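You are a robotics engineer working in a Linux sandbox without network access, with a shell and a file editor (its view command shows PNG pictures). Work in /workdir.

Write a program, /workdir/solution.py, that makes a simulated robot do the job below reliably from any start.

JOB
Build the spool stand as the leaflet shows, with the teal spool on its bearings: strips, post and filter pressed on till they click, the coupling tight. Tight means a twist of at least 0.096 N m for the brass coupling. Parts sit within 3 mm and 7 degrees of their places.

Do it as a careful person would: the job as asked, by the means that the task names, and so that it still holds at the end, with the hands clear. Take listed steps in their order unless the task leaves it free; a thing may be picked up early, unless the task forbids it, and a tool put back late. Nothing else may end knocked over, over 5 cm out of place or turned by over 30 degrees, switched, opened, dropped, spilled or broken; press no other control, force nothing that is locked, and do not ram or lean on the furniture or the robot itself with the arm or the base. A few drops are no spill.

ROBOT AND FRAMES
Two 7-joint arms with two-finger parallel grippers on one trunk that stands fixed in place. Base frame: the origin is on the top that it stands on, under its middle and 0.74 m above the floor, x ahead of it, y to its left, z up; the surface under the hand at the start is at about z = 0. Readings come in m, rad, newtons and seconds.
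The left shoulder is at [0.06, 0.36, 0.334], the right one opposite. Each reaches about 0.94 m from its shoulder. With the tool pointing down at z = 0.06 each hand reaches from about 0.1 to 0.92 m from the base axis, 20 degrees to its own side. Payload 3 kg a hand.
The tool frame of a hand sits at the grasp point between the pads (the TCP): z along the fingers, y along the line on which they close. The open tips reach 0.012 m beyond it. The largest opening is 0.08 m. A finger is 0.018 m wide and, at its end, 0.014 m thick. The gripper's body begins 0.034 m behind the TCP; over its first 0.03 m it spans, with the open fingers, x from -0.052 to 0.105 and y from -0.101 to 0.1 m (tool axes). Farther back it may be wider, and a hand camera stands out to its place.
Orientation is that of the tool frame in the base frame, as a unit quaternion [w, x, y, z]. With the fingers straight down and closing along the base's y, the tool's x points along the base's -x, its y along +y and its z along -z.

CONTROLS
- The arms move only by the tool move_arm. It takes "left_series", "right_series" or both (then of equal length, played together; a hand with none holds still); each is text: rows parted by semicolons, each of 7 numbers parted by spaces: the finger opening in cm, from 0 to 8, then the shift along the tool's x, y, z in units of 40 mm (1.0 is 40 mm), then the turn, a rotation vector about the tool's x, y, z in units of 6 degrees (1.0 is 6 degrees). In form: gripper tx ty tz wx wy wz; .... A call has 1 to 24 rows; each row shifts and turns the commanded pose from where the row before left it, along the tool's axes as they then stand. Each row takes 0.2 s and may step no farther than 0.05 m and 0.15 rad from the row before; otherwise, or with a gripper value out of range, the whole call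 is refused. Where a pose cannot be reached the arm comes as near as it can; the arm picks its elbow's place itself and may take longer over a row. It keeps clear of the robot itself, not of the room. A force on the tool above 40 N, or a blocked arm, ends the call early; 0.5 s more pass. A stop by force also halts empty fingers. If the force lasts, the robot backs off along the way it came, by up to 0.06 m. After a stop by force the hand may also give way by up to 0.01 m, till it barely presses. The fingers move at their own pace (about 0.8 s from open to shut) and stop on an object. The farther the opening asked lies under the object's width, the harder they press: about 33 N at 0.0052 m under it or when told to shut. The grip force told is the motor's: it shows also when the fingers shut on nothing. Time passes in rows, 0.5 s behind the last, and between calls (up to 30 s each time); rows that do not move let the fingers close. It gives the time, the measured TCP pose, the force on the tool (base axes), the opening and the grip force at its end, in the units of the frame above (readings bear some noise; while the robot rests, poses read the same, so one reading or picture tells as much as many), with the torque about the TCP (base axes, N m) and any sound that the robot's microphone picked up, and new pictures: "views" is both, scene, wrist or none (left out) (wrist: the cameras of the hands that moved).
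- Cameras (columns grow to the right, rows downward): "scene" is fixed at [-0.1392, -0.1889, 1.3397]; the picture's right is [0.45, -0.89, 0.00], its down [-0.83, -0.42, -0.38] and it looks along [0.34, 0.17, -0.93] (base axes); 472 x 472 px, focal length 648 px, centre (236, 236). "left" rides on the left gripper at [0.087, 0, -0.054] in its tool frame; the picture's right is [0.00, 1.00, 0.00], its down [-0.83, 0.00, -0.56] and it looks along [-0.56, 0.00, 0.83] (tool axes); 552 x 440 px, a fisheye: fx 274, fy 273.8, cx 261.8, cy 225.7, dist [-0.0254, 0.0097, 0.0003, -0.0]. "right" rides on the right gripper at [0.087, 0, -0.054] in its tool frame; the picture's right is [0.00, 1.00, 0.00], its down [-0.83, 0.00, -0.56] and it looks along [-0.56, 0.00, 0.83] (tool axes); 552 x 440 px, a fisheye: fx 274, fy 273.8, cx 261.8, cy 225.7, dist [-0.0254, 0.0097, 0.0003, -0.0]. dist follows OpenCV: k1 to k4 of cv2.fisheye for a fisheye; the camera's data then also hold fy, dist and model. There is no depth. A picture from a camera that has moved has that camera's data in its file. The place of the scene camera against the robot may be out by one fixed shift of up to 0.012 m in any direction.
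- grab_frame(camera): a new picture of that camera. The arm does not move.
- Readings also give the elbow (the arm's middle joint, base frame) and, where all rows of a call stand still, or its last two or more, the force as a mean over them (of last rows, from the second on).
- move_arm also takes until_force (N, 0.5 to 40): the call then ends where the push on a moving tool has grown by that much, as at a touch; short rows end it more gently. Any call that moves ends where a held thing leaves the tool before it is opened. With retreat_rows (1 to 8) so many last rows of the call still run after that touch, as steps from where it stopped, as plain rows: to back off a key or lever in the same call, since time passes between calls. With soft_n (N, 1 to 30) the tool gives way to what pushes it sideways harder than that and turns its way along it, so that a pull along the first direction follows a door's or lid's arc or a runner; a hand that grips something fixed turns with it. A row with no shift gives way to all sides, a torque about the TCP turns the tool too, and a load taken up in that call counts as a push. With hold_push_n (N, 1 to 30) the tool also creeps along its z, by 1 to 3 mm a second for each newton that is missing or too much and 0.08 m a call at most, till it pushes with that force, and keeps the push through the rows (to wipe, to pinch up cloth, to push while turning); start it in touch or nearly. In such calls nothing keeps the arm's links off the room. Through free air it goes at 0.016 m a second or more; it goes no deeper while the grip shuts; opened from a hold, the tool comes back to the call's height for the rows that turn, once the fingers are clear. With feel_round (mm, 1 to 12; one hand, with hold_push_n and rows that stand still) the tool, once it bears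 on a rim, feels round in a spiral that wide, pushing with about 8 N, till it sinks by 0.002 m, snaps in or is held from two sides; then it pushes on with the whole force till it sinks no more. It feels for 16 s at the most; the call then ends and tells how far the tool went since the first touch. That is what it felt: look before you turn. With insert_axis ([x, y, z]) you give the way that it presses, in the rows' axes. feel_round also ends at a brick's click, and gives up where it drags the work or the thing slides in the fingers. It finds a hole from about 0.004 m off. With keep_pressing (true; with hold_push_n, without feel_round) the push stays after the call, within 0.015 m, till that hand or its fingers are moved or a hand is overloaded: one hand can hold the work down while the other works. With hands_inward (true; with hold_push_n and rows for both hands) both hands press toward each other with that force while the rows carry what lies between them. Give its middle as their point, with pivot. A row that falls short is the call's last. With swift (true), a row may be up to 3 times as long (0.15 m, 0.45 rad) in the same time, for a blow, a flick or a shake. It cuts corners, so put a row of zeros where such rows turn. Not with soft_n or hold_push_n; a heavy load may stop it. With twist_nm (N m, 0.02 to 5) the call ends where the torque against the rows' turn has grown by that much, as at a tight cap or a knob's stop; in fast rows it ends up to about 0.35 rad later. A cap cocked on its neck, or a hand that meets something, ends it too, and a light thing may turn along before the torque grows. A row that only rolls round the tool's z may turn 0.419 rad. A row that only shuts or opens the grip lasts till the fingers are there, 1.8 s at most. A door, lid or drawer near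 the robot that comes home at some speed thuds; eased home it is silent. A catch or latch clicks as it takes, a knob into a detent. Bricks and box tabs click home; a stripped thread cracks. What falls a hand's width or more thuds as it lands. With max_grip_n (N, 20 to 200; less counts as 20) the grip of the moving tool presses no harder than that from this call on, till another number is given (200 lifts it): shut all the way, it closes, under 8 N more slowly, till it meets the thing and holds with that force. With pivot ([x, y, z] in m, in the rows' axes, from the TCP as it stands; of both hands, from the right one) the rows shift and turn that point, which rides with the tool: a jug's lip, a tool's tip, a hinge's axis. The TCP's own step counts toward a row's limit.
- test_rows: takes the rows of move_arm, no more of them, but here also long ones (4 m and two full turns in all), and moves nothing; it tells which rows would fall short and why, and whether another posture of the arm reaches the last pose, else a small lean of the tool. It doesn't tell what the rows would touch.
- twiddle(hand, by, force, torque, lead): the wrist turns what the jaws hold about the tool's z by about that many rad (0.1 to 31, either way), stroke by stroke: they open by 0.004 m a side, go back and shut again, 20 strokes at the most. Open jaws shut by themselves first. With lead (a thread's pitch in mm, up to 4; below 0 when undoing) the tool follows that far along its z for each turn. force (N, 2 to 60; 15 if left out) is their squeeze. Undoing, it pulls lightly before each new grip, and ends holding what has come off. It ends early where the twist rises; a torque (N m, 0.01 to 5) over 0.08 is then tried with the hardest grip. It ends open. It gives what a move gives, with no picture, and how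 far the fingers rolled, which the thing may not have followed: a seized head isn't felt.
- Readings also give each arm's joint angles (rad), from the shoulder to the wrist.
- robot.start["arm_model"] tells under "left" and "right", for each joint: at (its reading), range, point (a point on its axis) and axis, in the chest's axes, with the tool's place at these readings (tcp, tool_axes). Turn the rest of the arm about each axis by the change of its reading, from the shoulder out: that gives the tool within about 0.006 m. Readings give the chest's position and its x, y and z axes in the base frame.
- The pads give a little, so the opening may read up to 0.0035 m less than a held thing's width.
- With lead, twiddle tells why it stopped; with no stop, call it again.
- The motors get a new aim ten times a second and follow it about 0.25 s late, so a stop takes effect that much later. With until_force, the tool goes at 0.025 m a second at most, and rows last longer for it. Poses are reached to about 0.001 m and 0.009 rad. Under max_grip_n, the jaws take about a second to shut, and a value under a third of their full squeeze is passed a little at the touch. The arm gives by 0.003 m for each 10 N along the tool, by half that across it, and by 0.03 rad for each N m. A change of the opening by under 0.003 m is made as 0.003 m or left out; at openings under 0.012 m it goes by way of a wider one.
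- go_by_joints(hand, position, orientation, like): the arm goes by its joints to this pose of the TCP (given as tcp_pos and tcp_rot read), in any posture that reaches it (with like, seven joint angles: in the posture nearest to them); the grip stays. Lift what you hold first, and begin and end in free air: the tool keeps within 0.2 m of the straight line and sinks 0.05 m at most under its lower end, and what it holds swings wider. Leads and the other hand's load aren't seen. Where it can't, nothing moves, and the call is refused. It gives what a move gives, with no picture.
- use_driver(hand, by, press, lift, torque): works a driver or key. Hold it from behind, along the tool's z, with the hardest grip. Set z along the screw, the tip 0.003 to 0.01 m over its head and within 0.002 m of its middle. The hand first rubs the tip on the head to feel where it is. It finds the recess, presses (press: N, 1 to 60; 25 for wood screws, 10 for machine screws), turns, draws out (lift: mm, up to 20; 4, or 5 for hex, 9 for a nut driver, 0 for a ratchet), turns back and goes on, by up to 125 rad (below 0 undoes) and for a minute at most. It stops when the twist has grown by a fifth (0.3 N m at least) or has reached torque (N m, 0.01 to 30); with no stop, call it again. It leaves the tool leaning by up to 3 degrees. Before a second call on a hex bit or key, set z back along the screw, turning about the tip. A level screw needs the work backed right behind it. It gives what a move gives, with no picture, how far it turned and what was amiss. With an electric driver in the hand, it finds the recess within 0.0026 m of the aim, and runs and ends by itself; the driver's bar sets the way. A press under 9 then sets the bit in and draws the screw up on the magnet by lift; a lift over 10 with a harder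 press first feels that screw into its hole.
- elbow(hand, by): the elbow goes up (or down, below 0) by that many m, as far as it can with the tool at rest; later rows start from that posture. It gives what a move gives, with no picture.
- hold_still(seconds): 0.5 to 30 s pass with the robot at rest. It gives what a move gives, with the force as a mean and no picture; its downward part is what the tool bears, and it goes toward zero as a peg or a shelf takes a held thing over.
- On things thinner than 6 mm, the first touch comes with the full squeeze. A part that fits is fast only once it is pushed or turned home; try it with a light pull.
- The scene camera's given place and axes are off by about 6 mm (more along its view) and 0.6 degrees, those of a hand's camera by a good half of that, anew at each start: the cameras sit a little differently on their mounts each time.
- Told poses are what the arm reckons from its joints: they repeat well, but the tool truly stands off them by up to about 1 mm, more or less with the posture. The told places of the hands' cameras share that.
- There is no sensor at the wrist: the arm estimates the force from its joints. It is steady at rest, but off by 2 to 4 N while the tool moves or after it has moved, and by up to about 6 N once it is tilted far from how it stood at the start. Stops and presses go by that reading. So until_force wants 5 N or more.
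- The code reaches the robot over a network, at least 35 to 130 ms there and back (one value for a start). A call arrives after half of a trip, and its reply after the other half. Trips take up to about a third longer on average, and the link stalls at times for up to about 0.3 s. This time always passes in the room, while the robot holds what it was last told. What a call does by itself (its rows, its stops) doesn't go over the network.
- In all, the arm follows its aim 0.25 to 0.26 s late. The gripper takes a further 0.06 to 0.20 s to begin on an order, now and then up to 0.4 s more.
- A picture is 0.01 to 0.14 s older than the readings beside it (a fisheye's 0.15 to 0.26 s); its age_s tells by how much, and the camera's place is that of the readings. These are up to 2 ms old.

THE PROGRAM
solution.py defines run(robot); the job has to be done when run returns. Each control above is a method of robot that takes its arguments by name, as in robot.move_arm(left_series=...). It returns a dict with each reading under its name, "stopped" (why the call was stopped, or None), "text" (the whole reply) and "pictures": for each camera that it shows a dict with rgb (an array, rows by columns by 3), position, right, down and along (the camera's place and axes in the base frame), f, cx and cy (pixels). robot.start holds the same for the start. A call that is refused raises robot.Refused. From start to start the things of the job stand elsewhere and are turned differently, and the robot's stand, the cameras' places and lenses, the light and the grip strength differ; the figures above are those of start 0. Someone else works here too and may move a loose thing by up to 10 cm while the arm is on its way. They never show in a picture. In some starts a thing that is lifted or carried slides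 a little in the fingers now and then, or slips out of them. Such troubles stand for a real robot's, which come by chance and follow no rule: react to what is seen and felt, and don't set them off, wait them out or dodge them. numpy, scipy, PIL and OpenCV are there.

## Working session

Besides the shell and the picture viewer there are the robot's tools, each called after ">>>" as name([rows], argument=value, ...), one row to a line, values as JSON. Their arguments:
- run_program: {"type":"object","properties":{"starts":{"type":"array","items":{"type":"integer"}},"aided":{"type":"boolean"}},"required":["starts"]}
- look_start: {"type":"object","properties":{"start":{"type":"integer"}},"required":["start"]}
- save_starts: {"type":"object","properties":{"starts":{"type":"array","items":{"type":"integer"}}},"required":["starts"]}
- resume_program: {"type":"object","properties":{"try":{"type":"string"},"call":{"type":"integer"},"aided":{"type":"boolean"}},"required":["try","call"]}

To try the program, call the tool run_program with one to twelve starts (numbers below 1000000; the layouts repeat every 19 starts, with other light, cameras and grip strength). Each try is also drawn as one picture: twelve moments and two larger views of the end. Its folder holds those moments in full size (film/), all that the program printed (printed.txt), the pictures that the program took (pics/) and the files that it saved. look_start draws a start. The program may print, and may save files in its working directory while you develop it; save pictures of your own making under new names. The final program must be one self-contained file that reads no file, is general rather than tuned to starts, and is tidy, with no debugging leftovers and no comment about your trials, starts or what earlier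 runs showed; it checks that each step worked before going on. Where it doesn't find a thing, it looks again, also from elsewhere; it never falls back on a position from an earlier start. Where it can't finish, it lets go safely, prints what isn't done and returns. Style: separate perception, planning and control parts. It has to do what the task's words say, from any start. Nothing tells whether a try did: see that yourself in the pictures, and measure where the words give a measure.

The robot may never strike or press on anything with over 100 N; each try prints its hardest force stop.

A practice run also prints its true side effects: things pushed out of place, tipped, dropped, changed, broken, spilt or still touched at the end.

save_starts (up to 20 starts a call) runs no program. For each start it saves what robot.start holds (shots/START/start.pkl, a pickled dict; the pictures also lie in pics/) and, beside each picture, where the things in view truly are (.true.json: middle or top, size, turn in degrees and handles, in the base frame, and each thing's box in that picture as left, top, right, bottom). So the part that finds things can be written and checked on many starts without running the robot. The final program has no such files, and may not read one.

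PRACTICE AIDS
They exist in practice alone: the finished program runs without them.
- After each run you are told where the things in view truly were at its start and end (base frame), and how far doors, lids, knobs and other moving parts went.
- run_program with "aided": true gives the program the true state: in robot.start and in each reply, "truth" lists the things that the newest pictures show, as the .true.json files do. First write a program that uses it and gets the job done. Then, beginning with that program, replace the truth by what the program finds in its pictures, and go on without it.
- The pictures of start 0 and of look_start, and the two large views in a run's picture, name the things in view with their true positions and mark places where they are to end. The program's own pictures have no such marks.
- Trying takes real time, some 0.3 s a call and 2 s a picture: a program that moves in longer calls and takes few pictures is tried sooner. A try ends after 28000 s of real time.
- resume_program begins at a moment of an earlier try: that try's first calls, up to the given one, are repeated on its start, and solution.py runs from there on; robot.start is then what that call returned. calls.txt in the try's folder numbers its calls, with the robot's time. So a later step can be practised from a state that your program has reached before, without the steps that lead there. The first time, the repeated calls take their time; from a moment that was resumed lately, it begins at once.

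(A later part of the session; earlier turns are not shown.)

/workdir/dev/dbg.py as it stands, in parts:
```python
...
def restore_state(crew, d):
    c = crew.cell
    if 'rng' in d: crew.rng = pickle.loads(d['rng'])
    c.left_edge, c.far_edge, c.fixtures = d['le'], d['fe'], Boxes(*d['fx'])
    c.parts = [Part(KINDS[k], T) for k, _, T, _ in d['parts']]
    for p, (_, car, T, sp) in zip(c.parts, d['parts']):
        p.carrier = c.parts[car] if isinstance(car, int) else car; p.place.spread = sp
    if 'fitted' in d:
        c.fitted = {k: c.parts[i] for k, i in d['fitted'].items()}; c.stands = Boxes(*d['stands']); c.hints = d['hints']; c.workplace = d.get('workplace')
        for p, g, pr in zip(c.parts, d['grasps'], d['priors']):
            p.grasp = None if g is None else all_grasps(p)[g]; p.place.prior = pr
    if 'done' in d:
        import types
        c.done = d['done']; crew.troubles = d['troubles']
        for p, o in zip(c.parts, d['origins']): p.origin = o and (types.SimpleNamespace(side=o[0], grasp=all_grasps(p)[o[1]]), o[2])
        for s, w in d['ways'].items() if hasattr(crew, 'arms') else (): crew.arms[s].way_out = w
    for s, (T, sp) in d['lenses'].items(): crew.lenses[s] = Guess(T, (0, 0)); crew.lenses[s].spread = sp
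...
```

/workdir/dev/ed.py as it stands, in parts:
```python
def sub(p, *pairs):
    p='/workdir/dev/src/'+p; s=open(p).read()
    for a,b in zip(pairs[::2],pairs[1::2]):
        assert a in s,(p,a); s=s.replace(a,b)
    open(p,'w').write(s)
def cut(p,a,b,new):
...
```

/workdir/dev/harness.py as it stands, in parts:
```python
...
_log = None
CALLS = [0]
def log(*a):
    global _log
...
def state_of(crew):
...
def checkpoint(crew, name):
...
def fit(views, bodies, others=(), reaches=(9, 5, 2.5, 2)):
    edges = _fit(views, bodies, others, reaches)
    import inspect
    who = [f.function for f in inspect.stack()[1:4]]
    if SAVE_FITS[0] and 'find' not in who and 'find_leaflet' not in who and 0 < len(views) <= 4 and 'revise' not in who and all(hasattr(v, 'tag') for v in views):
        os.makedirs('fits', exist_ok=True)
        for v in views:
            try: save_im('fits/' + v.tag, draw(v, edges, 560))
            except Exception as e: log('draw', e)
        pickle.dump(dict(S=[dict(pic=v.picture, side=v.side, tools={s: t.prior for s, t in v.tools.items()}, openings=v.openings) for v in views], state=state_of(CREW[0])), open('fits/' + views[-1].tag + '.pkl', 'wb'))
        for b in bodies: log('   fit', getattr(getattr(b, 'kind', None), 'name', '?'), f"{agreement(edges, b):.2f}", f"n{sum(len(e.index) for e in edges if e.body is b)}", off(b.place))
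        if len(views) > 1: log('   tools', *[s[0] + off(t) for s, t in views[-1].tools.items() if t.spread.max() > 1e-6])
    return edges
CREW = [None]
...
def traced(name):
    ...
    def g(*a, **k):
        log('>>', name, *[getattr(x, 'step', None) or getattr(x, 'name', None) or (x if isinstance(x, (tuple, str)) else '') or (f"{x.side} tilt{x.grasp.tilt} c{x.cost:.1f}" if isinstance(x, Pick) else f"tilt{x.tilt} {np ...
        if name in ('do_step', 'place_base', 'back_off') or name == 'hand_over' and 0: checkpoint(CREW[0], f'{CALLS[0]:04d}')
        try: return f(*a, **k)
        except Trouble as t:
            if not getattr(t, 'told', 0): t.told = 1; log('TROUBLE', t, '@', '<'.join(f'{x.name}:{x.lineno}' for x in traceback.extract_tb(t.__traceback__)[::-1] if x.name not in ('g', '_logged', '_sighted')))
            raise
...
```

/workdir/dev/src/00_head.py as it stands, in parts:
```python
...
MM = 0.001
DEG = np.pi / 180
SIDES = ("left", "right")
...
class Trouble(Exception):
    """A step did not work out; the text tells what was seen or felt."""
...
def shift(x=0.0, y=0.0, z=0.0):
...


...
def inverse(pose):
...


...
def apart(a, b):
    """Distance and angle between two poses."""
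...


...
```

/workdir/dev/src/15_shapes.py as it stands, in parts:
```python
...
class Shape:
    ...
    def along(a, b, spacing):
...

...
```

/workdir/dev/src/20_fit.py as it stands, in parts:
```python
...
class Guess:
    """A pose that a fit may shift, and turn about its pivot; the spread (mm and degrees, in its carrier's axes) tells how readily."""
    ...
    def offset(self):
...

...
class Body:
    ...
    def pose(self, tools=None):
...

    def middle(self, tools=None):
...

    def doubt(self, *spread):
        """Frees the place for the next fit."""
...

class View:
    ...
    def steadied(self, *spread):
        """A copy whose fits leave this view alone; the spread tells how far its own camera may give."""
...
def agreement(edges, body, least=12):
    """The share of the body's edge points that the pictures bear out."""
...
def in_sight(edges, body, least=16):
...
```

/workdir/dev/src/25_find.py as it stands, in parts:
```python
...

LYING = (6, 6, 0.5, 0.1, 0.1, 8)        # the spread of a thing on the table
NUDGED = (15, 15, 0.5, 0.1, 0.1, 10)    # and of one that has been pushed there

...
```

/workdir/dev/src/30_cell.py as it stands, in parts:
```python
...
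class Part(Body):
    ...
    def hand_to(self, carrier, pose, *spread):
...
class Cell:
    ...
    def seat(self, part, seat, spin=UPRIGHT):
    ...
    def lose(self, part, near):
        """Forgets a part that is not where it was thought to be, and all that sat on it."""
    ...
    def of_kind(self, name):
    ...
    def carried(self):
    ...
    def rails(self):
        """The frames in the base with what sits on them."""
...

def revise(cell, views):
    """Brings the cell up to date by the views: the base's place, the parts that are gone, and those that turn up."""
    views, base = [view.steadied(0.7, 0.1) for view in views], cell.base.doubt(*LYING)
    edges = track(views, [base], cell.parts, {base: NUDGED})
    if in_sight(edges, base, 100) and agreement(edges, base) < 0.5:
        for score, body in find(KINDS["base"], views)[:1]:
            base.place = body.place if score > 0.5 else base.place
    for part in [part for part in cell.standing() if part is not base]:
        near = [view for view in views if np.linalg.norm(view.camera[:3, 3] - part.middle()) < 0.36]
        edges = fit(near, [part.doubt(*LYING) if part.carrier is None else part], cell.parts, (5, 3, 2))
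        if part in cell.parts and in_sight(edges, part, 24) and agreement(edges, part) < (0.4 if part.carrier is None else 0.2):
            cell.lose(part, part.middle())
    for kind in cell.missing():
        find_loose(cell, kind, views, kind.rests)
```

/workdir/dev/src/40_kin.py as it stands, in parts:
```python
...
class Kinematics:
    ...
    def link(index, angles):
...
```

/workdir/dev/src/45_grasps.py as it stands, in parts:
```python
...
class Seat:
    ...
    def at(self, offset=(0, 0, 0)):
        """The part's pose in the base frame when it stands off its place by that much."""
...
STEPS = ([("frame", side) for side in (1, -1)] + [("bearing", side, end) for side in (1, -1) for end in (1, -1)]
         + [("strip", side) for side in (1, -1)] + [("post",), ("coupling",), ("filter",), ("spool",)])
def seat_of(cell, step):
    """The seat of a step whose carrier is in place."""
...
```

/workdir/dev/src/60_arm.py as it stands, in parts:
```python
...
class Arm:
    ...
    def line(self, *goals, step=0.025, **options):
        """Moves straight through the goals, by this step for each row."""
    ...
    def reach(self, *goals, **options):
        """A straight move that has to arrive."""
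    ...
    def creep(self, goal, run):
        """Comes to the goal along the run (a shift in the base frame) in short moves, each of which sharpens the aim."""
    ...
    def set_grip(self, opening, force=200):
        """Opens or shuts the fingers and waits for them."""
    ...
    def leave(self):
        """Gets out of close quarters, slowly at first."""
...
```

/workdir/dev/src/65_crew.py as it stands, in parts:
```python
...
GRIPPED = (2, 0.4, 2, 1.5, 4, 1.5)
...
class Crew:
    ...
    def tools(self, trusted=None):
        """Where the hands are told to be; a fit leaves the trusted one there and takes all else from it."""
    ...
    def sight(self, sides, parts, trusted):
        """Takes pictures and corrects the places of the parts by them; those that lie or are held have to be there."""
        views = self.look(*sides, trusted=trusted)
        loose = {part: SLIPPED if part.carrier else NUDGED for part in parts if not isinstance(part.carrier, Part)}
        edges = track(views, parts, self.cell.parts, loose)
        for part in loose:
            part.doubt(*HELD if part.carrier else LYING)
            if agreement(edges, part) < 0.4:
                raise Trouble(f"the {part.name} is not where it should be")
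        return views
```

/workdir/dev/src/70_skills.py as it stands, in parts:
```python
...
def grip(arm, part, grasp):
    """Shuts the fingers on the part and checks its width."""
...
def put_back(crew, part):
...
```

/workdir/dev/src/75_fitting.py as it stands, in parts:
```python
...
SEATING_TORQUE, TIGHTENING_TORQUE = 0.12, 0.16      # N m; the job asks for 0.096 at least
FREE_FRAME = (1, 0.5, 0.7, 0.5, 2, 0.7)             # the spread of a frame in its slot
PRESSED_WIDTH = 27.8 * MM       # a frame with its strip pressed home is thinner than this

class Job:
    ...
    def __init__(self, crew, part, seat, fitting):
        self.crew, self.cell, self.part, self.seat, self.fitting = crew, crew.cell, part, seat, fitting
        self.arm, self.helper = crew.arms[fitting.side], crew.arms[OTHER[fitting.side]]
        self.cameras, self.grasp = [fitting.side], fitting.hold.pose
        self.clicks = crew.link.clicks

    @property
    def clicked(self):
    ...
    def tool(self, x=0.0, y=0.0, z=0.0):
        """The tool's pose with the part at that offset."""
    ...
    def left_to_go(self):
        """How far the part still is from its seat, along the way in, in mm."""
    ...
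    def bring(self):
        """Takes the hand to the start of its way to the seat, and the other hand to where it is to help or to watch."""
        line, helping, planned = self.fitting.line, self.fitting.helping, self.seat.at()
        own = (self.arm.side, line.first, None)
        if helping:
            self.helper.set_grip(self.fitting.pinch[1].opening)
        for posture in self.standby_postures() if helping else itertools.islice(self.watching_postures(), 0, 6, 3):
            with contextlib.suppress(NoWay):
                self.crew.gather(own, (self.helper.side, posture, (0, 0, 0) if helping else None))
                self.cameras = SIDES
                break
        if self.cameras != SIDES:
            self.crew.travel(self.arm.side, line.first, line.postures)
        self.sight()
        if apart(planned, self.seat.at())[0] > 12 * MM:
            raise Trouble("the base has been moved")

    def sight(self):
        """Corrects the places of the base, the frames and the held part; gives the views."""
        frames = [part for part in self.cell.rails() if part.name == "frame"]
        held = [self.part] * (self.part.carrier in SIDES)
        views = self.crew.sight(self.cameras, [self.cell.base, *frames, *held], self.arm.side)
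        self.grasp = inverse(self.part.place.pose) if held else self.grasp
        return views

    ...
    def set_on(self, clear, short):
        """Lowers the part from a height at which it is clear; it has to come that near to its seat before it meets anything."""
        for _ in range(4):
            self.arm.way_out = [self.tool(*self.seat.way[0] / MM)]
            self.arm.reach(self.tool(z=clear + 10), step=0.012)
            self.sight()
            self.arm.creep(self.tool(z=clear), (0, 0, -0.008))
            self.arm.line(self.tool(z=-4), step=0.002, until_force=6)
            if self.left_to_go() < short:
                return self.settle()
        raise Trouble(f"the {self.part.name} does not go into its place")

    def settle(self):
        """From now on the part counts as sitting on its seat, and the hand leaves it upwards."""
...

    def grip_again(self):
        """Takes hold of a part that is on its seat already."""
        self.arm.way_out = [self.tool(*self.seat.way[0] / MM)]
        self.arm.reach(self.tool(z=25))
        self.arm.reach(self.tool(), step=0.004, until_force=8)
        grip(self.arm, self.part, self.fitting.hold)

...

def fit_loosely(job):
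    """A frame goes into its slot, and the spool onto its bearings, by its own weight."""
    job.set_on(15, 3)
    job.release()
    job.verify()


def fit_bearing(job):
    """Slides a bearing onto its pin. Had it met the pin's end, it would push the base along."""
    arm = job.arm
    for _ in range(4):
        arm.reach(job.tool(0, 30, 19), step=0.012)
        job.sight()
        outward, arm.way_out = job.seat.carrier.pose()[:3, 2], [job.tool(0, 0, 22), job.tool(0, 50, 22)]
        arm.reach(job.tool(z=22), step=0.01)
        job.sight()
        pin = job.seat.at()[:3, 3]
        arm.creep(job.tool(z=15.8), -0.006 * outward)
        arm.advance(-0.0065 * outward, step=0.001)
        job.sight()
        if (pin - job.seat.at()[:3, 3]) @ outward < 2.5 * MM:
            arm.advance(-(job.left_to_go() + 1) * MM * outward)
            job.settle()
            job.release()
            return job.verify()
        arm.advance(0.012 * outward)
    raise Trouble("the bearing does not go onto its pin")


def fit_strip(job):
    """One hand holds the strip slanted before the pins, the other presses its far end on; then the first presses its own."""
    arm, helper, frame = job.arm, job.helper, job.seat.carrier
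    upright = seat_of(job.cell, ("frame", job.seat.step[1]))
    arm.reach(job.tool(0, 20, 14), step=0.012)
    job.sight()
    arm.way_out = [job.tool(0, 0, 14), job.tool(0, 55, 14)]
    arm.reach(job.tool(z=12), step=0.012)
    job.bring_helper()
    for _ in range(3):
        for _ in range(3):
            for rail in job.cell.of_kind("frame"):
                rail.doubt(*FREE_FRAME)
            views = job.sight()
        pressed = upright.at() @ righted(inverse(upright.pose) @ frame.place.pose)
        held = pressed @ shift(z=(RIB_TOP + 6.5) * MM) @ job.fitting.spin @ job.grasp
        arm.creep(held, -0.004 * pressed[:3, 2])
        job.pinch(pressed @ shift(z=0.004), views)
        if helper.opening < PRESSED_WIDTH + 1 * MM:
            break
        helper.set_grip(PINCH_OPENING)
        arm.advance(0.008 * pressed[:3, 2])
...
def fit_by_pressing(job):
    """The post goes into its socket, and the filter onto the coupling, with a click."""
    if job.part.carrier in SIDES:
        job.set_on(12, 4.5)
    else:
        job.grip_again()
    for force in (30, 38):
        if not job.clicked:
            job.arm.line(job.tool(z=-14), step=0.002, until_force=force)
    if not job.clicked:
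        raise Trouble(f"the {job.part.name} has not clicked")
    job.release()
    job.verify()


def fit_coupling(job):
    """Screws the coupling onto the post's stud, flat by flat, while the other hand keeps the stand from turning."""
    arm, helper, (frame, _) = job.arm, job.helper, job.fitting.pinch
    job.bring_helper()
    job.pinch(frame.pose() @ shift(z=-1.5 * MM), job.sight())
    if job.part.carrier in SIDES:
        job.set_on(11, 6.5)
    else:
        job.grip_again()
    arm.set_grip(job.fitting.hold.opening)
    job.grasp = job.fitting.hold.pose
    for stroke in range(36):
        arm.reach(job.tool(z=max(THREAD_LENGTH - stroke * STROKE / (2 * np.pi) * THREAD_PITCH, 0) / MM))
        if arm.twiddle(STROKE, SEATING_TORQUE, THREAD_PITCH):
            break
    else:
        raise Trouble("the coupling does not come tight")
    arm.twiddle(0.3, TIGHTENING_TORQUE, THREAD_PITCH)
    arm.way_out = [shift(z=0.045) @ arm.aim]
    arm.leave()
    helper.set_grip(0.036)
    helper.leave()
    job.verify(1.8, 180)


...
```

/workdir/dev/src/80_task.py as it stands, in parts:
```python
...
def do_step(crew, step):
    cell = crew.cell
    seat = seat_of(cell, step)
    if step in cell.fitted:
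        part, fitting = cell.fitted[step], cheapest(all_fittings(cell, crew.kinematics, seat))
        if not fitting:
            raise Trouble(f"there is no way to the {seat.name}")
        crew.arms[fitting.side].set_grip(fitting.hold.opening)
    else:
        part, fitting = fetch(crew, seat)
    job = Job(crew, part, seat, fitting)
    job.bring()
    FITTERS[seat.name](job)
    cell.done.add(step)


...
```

View /workdir/tmp/a.png

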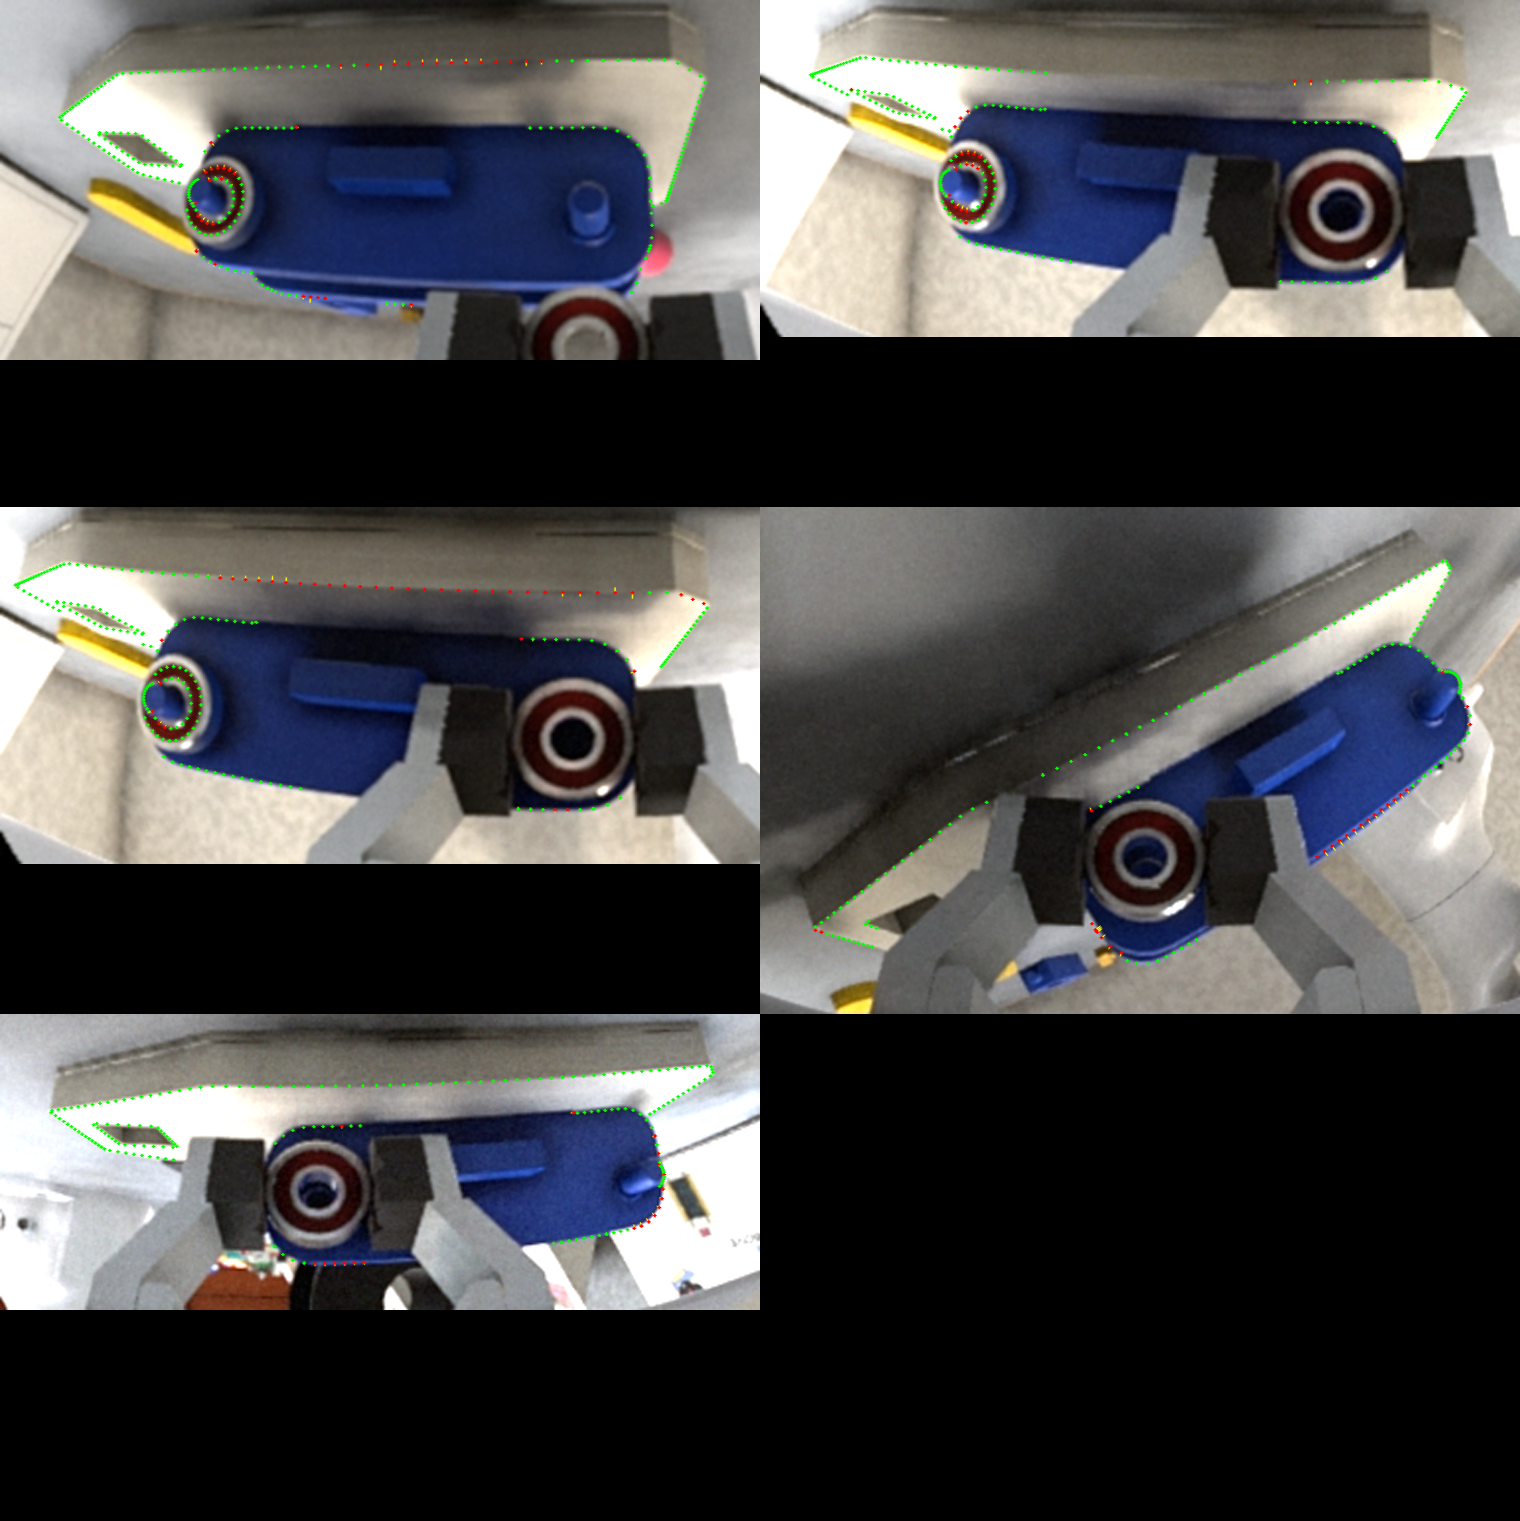

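```bash
cd /workdir; export OMP_NUM_THREADS=1; cat > tmp/e.py <<'E'
exec(open('dev/ed.py').read())
sub('25_find.py','''NUDGED = (15''','''RESTING = (0.7, 0.7, 0.4, 0.05, 0.05, 0.4)      # of one that has just been seen from nearly the same place
NUDGED = (15''','# the spread of a thing on the table','        # the spread of a thing on the table','# and of one that has been pushed there','        # and of one that has been pushed')
sub('30_cell.py','''def revise(cell, views):''','''def seek_on_seat(cell, views, part):
    """Seeks a part on its seat and on the way there; gives the agreement (None if it is hidden) and how it stands off the seat."""
    seated, found = part.place, []
    for height in np.array([0, 4, 8, 12]) * MM:
        part.place = Guess(shift(z=height) @ seated.prior, (2, 3))
        edges = fit(views, [part], cell.parts)
        part.place.prior = seated.prior
        found += [(agreement(edges, part) - 10 * height, part.place.offset())] * in_sight(edges, part)
        if not found or found[-1][0] > 0.7:
            break
    part.place = seated
    return max(found, key=lambda one: one[0], default=(None, np.zeros(6)))


def revise(cell, views):''',
'''        edges = fit(near, [part.doubt(*LYING) if part.carrier is None else part], cell.parts, (5, 3, 2))
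        if part in cell.parts and in_sight(edges, part, 24) and agreement(edges, part) < (0.4 if part.carrier is None else 0.2):
            cell.lose(part, part.middle())
''','''        if part.carrier is None:
            edges = fit(near, [part.doubt(*LYING)], cell.parts, (5, 3, 2))
            gone = in_sight(edges, part, 24) and agreement(edges, part) < 0.4
        else:
            score, _ = seek_on_seat(cell, near, part)
            gone = score is not None and score < 0.2
        if gone and part in cell.parts:
            cell.lose(part, part.middle())
''')
sub('65_crew.py','''            if agreement(edges, part) < 0.4:''','''            if agreement(edges, part) < 0.4 and (in_sight(edges, part) or not part.carrier):''')
sub('75_fitting.py',
'''        self.clicks = crew.link.clicks

''','''        self.clicks, self.first_try = crew.link.clicks, self.holds_part

    @property
    def holds_part(self):
        return self.part.carrier in SIDES

''',
'''        self.sight()
        if apart(planned''','''        self.sight(touched=True)
        if apart(planned''',
'''    def sight(self):
        """Corrects the places of the base, the frames and the held part; gives the views."""
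        frames = [part for part in self.cell.rails() if part.name == "frame"]
        held = [self.part] * (self.part.carrier in SIDES)
        views = self.crew.sight(self.cameras, [self.cell.base, *frames, *held], self.arm.side)
''','''    def sight(self, touched=False):
        """Corrects the places of the base, of what is fast on it and of the held part; gives the views."""
        base = self.cell.base.doubt(*LYING if touched else RESTING)
        marks = [self.cell.fitted[step] for step in STEPS if step in self.cell.done and step[0] in LANDMARKS]
        held = [self.part] * self.holds_part
        views = self.crew.sight(self.cameras, [base, *marks, *held], self.arm.side)
''',
'''PRESSED_WIDTH =''','''LANDMARKS = ("frame", "bearing", "post", "coupling")
PIN_AIMS = [(0, 0.2), (0, 0.8), (0.7, 0.3), (-0.7, 0.3), (0, -0.5), (0, 0.2)]       # where a bearing is tried, off its pin's axis
PRESSED_WIDTH =''',
'''        for _ in range(4):
            self.arm.way_out = [self.tool(*self.seat.way[0] / MM)]
            self.arm.reach(self.tool(z=clear + 10), step=0.012)
            self.sight()
            self.arm.creep(self.tool(z=clear), (0, 0, -0.008))
            self.arm.line(self.tool(z=-4), step=0.002, until_force=6)
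            if self.left_to_go() < short:
                return self.settle()
        raise Trouble(f"the {self.part.name} does not go into its place")
''','''        if not self.holds_part:
            self.grip_again()
        for attempt in itertools.takewhile(lambda _: self.left_to_go() > short, itertools.count()):
            if attempt == 4:
                raise Trouble(f"the {self.part.name} does not go into its place")
            self.arm.way_out = [self.tool(*self.seat.way[0] / MM)]
            self.arm.reach(self.tool(z=clear + 10), step=0.012)
            self.sight(touched=attempt > 0)
            self.arm.creep(self.tool(z=clear), (0, 0, -0.008))
            self.arm.line(self.tool(z=-4), step=0.002, until_force=6)
        self.settle()
''')
cut('75_fitting.py','    def grip_again(self):','def fit_loosely','''    def seek(self, part):
        """Looks how a part sits; gives the agreement (None if it is hidden) and its offset from its seat."""
        return seek_on_seat(self.cell, [view.steadied() for view in self.sight(touched=True)], part)

    def grip_again(self):
        """Takes hold of a part that is on its seat already, or part of the way there."""
        goal = self.tool(z=max(self.seek(self.part)[1][2] / MM, 0))
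        self.arm.way_out = [shift(z=0.05) @ goal]
        self.arm.reach(shift(z=0.03) @ goal)
        self.arm.reach(goal, step=0.004, until_force=8)
        grip(self.arm, self.part, self.fitting.hold)
        del self.cell.fitted[self.seat.step]
        self.part.grasp = self.fitting.hold
        self.part.hand_to(self.arm.side, inverse(self.grasp), *GRIPPED)

    def release(self):
        self.arm.set_grip(self.fitting.hold.opening)
        self.arm.leave()

    def verify(self, distance=2.5, angle=5):
        """Looks whether the part sits within so many mm and degrees of its seat. On a second try, it has been felt there."""
        score, off = self.seek(self.part)
        if score is not None and score < 0.3 and self.first_try:
            raise Trouble(f"the {self.part.name} is not to be seen on its seat")
        if score is not None and score > 0.4 and (np.linalg.norm(off[:3]) > distance * MM or np.linalg.norm(off[3:5]) > angle * DEG):
            raise Trouble(f"the {self.part.name} does not sit right")


''')
cut('75_fitting.py','def fit_bearing','def fit_strip','''def fit_bearing(job):
    """Slides a bearing along its pin. If it is too low, it jams and pushes the base along; a frame gives way upwards."""
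    if job.holds_part:
        find_pin(job)
    else:
        job.grip_again()
    for lift in (0.6, 1.0, 0.3, 1.4):
        job.arm.line(job.tool(0, lift, -1), step=0.002)
        job.sight(touched=True)
        if job.left_to_go() < 1.8:
            break
    job.settle()
    job.release()
    job.verify()


def find_pin(job):
    """Brings a bearing onto the end of its pin. Had it missed, it would have pushed the base along."""
    arm = job.arm
    arm.reach(job.tool(0, 30, 19), step=0.012)
    job.sight()
    for x, y in PIN_AIMS:
        arm.way_out = [job.tool(0, 0, 22), job.tool(0, 50, 22)]
        arm.reach(job.tool(z=21), step=0.008)
        job.sight(touched=(x, y) != PIN_AIMS[0])
        outward, pin = job.seat.carrier.pose()[:3, 2], job.seat.at()[:3, 3]
        arm.creep(job.tool(x, y, 15.8), -0.005 * outward)
        arm.line(job.tool(x, y, 9), step=0.001)
        job.sight(touched=True)
        if (pin - job.seat.at()[:3, 3]) @ outward < 2.7 * MM:
            return
    arm.way_out = [job.tool(0, 0, 22), job.tool(0, 50, 22)]
    raise Trouble("the bearing does not go onto its pin")


''')
sub('75_fitting.py','''    if job.part.carrier in SIDES:
        job.set_on(12, 4.5)
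    else:
        job.grip_again()
''','''    job.set_on(12, 4.5)
''','''    if job.part.carrier in SIDES:
        job.set_on(11, 6.5)
    else:
        job.grip_again()
''','''    job.set_on(11, 6.5)
''','job.verify(1.8, 180)','job.verify(1.8)',
'''            for rail in job.cell.of_kind("frame"):
                rail.doubt(*FREE_FRAME)
            views = job.sight()''','''            views = job.sight(touched=True)''',
'''FREE_FRAME = (1, 0.5, 0.7, 0.5, 2, 0.7)             # the spread of a frame in its slot
''','',
'''    for _ in range(3):
        for _ in range(3):
            views = job.sight(touched=True)
''','''    for _ in range(3):
        views = job.sight(touched=True)
''')
sub('80_task.py','''    if step in cell.fitted:
''','''    if cell.carried() and (cell.carried().name != seat.name or step in cell.fitted):
        put_back(crew, cell.carried())
    if step in cell.fitted:
''')
sub('../harness.py',
'''            if not getattr(t, 'told', 0): t.told = 1; log(''','''            if not getattr(t, 'told', 0): t.told = 1; TROUBLES[0] += 1; log(''',
'''        if name in ('do_step', 'place_base', 'back_off') or name == 'hand_over' and 0: checkpoint(CREW[0], f'{CALLS[0]:04d}')
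''','''        if name == 'back_off' and TROUBLES[0] >= MAX_TROUBLES: raise SystemError('early stop')
        if name in ('do_step', 'place_base', 'back_off'): checkpoint(CREW[0], f'{CALLS[0]:04d}')
''','CALLS = [0]','CALLS = [0]; TROUBLES = [0]; MAX_TROUBLES = 2',
"state=state_of(CREW[0])), open('fits/'","state=state_of(CREW[0]), truth=CREW[0].link.readings.get('truth')), open('fits/'",
"for b in bodies: log('   fit', getattr(getattr(b, 'kind', None), 'name', '?'), f\"{agreement(edges, b):.2f}\", f\"n{sum(len(e.index) for e in edges if e.body is b)}\", off(b.place))",
"log('   fit', *[f\"{getattr(b, 'name', '?')[:2]} {agreement(edges, b):.2f} n{sum(len(e.index) for e in edges if e.body is b)} {np.round(b.place.offset() / np.repeat([MM, DEG], 3), 1) if b.name != 'bearing' or b.carrier in SIDES or len(bodies) == 1 else ''}\" for b in bodies if hasattr(b, 'name')], *[s[0] + str(np.round(t.offset()[:3] / MM, 1)) for s, t in views[-1].tools.items() if t.spread.max() > 1e-6 and len(views) > 1])",
"        if len(views) > 1: log('   tools', *[s[0] + off(t) for s, t in views[-1].tools.items() if t.spread.max() > 1e-6])\n","")
sub('../dbg.py',"""    if 'done' in d:
""","""        for k, p in c.fitted.items():
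            keep = p.place.pose; prior = p.place.prior; c.seat(p, seat_of(c, k)); p.place.pose = keep
            if p.name != 'frame': p.place.prior = prior
    if 'done' in d:
""")
E
python3 tmp/e.py; cat tmp/mock.txt | tail -10; cat dev/build.py
```

```text
6 done 12 calls 891 zmax 0.60 gap 31@('strip', -1) 63s nowatch fr nowatch be nowatch fi nowatch sp
5 done 12 calls 940 zmax 0.59 gap 37@('strip', 1) 69s nowatch fr
8 done 12 calls 944 zmax 0.57 gap 35@('bearing', 1, -1) 40s nowatch fr nowatch be nowatch fi nowatch sp
7 done 12 calls 926 zmax 0.57 gap 31@('strip', -1) 48s nowatch fr nowatch be nowatch co nowatch fi
10 done 12 calls 943 zmax 0.60 gap 41@('strip', 1) 62s nowatch be nowatch sp
9 done 12 calls 968 zmax 0.60 gap 27@('filter',) 72s nowatch fr nowatch be nowatch po nowatch fi nowatch sp
11 done 12 calls 928 zmax 0.59 gap 47@('strip', 1) 36s nowatch st nowatch po nowatch fi nowatch sp
12 done 12 calls 892 zmax 0.55 gap 38@('filter',) 44s nowatch fr nowatch be
14 done 12 calls 891 zmax 0.60 gap 34@('strip', -1) 36s nowatch fr nowatch be nowatch fi nowatch sp
13 done 7 calls 739 zmax 0.56 gap 47@('strip', 1) 56s nowatch fr nowatch be nowatch st ('strip', -1) Trouble: the left arm finds no free way. ('strip', -1) GIVEUP there have been too many troubles
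import sys,glob
src=''.join(open(f).read() for f in sorted(glob.glob('/workdir/dev/src/*.py')))
for f in sys.argv[1:]: src+='\n'+open(f).read()
open('/workdir/solution.py','w').write(src.rstrip()+'\n')
```

```bash
cd /workdir; python3 dev/build.py dev/harness.py; python3 -c "
import ast;ast.parse(open('solution.py').read())"; ls runs/057_start15/ck_*; grep -n "CHECKPOINT\|>> bring" runs/057_start15/log.txt | head -14; tail -4 tmp/mock.txt
```

```text
runs/057_start15/ck_0045.pkl
runs/057_start15/ck_0084.pkl
runs/057_start15/ck_0107.pkl
runs/057_start15/ck_0155.pkl
runs/057_start15/ck_0185.pkl
runs/057_start15/ck_0226.pkl
runs/057_start15/ck_0315.pkl
runs/057_start15/ck_0318.pkl
runs/057_start15/ck_0339.pkl
runs/057_start15/ck_0340.pkl
runs/057_start15/ck_0373.pkl
runs/057_start15/ck_0418.pkl
runs/057_start15/ck_0460.pkl
runs/057_start15/ck_0513.pkl
runs/057_start15/ck_0559.pkl
runs/057_start15/ck_0594.pkl
runs/057_start15/ck_0639.pkl
runs/057_start15/ck_0720.pkl
runs/057_start15/ck_0875.pkl
runs/057_start15/ck_0958.pkl
runs/057_start15/ck_1109.pkl
runs/057_start15/ck_1193.pkl
runs/057_start15/ck_1335.pkl
runs/057_start15/ck_1417.pkl
runs/057_start15/ck_1572.pkl
runs/057_start15/ck_1655.pkl
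runs/057_start15/ck_1812.pkl
runs/057_start15/ck_1900.pkl
38:[45] CHECKPOINT 0045
40:[45] CHECKPOINT 0045
82:[84] CHECKPOINT 0084
83:[84] >> bring ('frame', 1) left tilt0 c0.1
112:[107] CHECKPOINT 0107
163:[155] CHECKPOINT 0155
164:[155] >> bring ('frame', -1) left tilt0 c0.1
204:[185] CHECKPOINT 0185
251:[226] CHECKPOINT 0226
252:[226] >> bring ('bearing', 1, 1) right tilt-20 c0.4
468:[315] CHECKPOINT 0315
477:[318] CHECKPOINT 0318
495:[339] CHECKPOINT 0339
497:[340] CHECKPOINT 0340
11 done 12 calls 928 zmax 0.59 gap 47@('strip', 1) 36s nowatch st nowatch po nowatch fi nowatch sp
12 done 12 calls 892 zmax 0.55 gap 38@('filter',) 44s nowatch fr nowatch be
14 done 12 calls 891 zmax 0.60 gap 34@('strip', -1) 36s nowatch fr nowatch be nowatch fi nowatch sp
13 done 7 calls 739 zmax 0.56 gap 47@('strip', 1) 56s nowatch fr nowatch be nowatch st ('strip', -1) Trouble: the left arm finds no free way. ('strip', -1) GIVEUP there have been too many troubles
```

>>> resume_program(try="057_start12", call=290, aided=true)

```text
start 12: the program ran to its end; ended at 947 s after 487 calls; force stops 0; side effects: rs side is still touched; rs cheek is still touched; picture: runs/060_start12/film.png
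truly, at the start (base frame, m): white stand base middle [0.309, -0.011, 0.007], turned -92.0 degrees; blue side frame middle [0.077, 0.128, 0.012], turned -173.0 degrees; blue side frame middle [0.322, 0.292, 0.012], turned 99.0 degrees; ball bearing middle [0.226, -0.153, 0.015], turned -90.0 degrees; ball bearing middle [0.268, -0.153, 0.015], turned -90.0 degrees; ball bearing middle [0.31, -0.153, 0.015], turned -90.0 degrees; ball bearing middle [0.352, -0.152, 0.015], turned -90.0 degrees; teal filament spool middle [0.402, -0.247, 0.084], turned 6.0 degrees; yellow cover strip middle [0.413, 0.16, 0.005], turned -102.0 degrees; yellow cover strip middle [0.471, 0.153, 0.005], turned -88.0 degrees; blue guide post middle [0.404, 0.306, 0.01], turned 16.0 degrees; brass coupling middle [0.36, 0.388, 0.009], turned -175.0 degrees; pink dust filter middle [0.207, 0.116, 0.011], turned -59.0 degrees; leaflet middle [0.623, -0.049, 0.133], turned -93.0 degrees; grey spool chock middle [0.402, -0.247, 0.011], turned -84.0 degrees; blue radio module middle [0.425, -0.395, 0.007], turned -90.0 degrees
truly, at the end (base frame, m): white stand base middle [0.312, -0.008, 0.007], turned -89.0 degrees; blue side frame middle [0.285, 0.017, 0.027], turned -179.0 degrees; blue side frame middle [0.287, -0.034, 0.027], turned 1.0 degrees; ball bearing middle [0.33, 0.019, 0.037], turned -179.0 degrees; ball bearing middle [0.24, 0.021, 0.037], turned -179.0 degrees; ball bearing middle [0.242, -0.037, 0.037], turned 2.0 degrees; ball bearing middle [0.332, -0.036, 0.037], turned 179.0 degrees; teal filament spool middle [0.402, -0.247, 0.084], turned 6.0 degrees; yellow cover strip middle [0.287, -0.045, 0.037], turned 1.0 degrees; yellow cover strip middle [0.286, 0.03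, 0.033], turned 177.0 degrees; blue guide post middle [0.404, 0.306, 0.01], turned 16.0 degrees; pink dust filter middle [0.207, 0.116, 0.011], turned -59.0 degrees; grey bearing holder middle [0.289, -0.153, 0.008], turned -90.0 degrees; grey spool chock middle [0.402, -0.247, 0.011], turned -84.0 degrees; leaflet middle [0.623, -0.049, 0.133], turned -93.0 degrees; blue radio module middle [0.425, -0.395, 0.007], turned -90.0 degrees
Trouble: the base is not where it should be.
Trouble: the base is not where it should be.
crashed: SystemError('early stop')
done 7 calls 776
```

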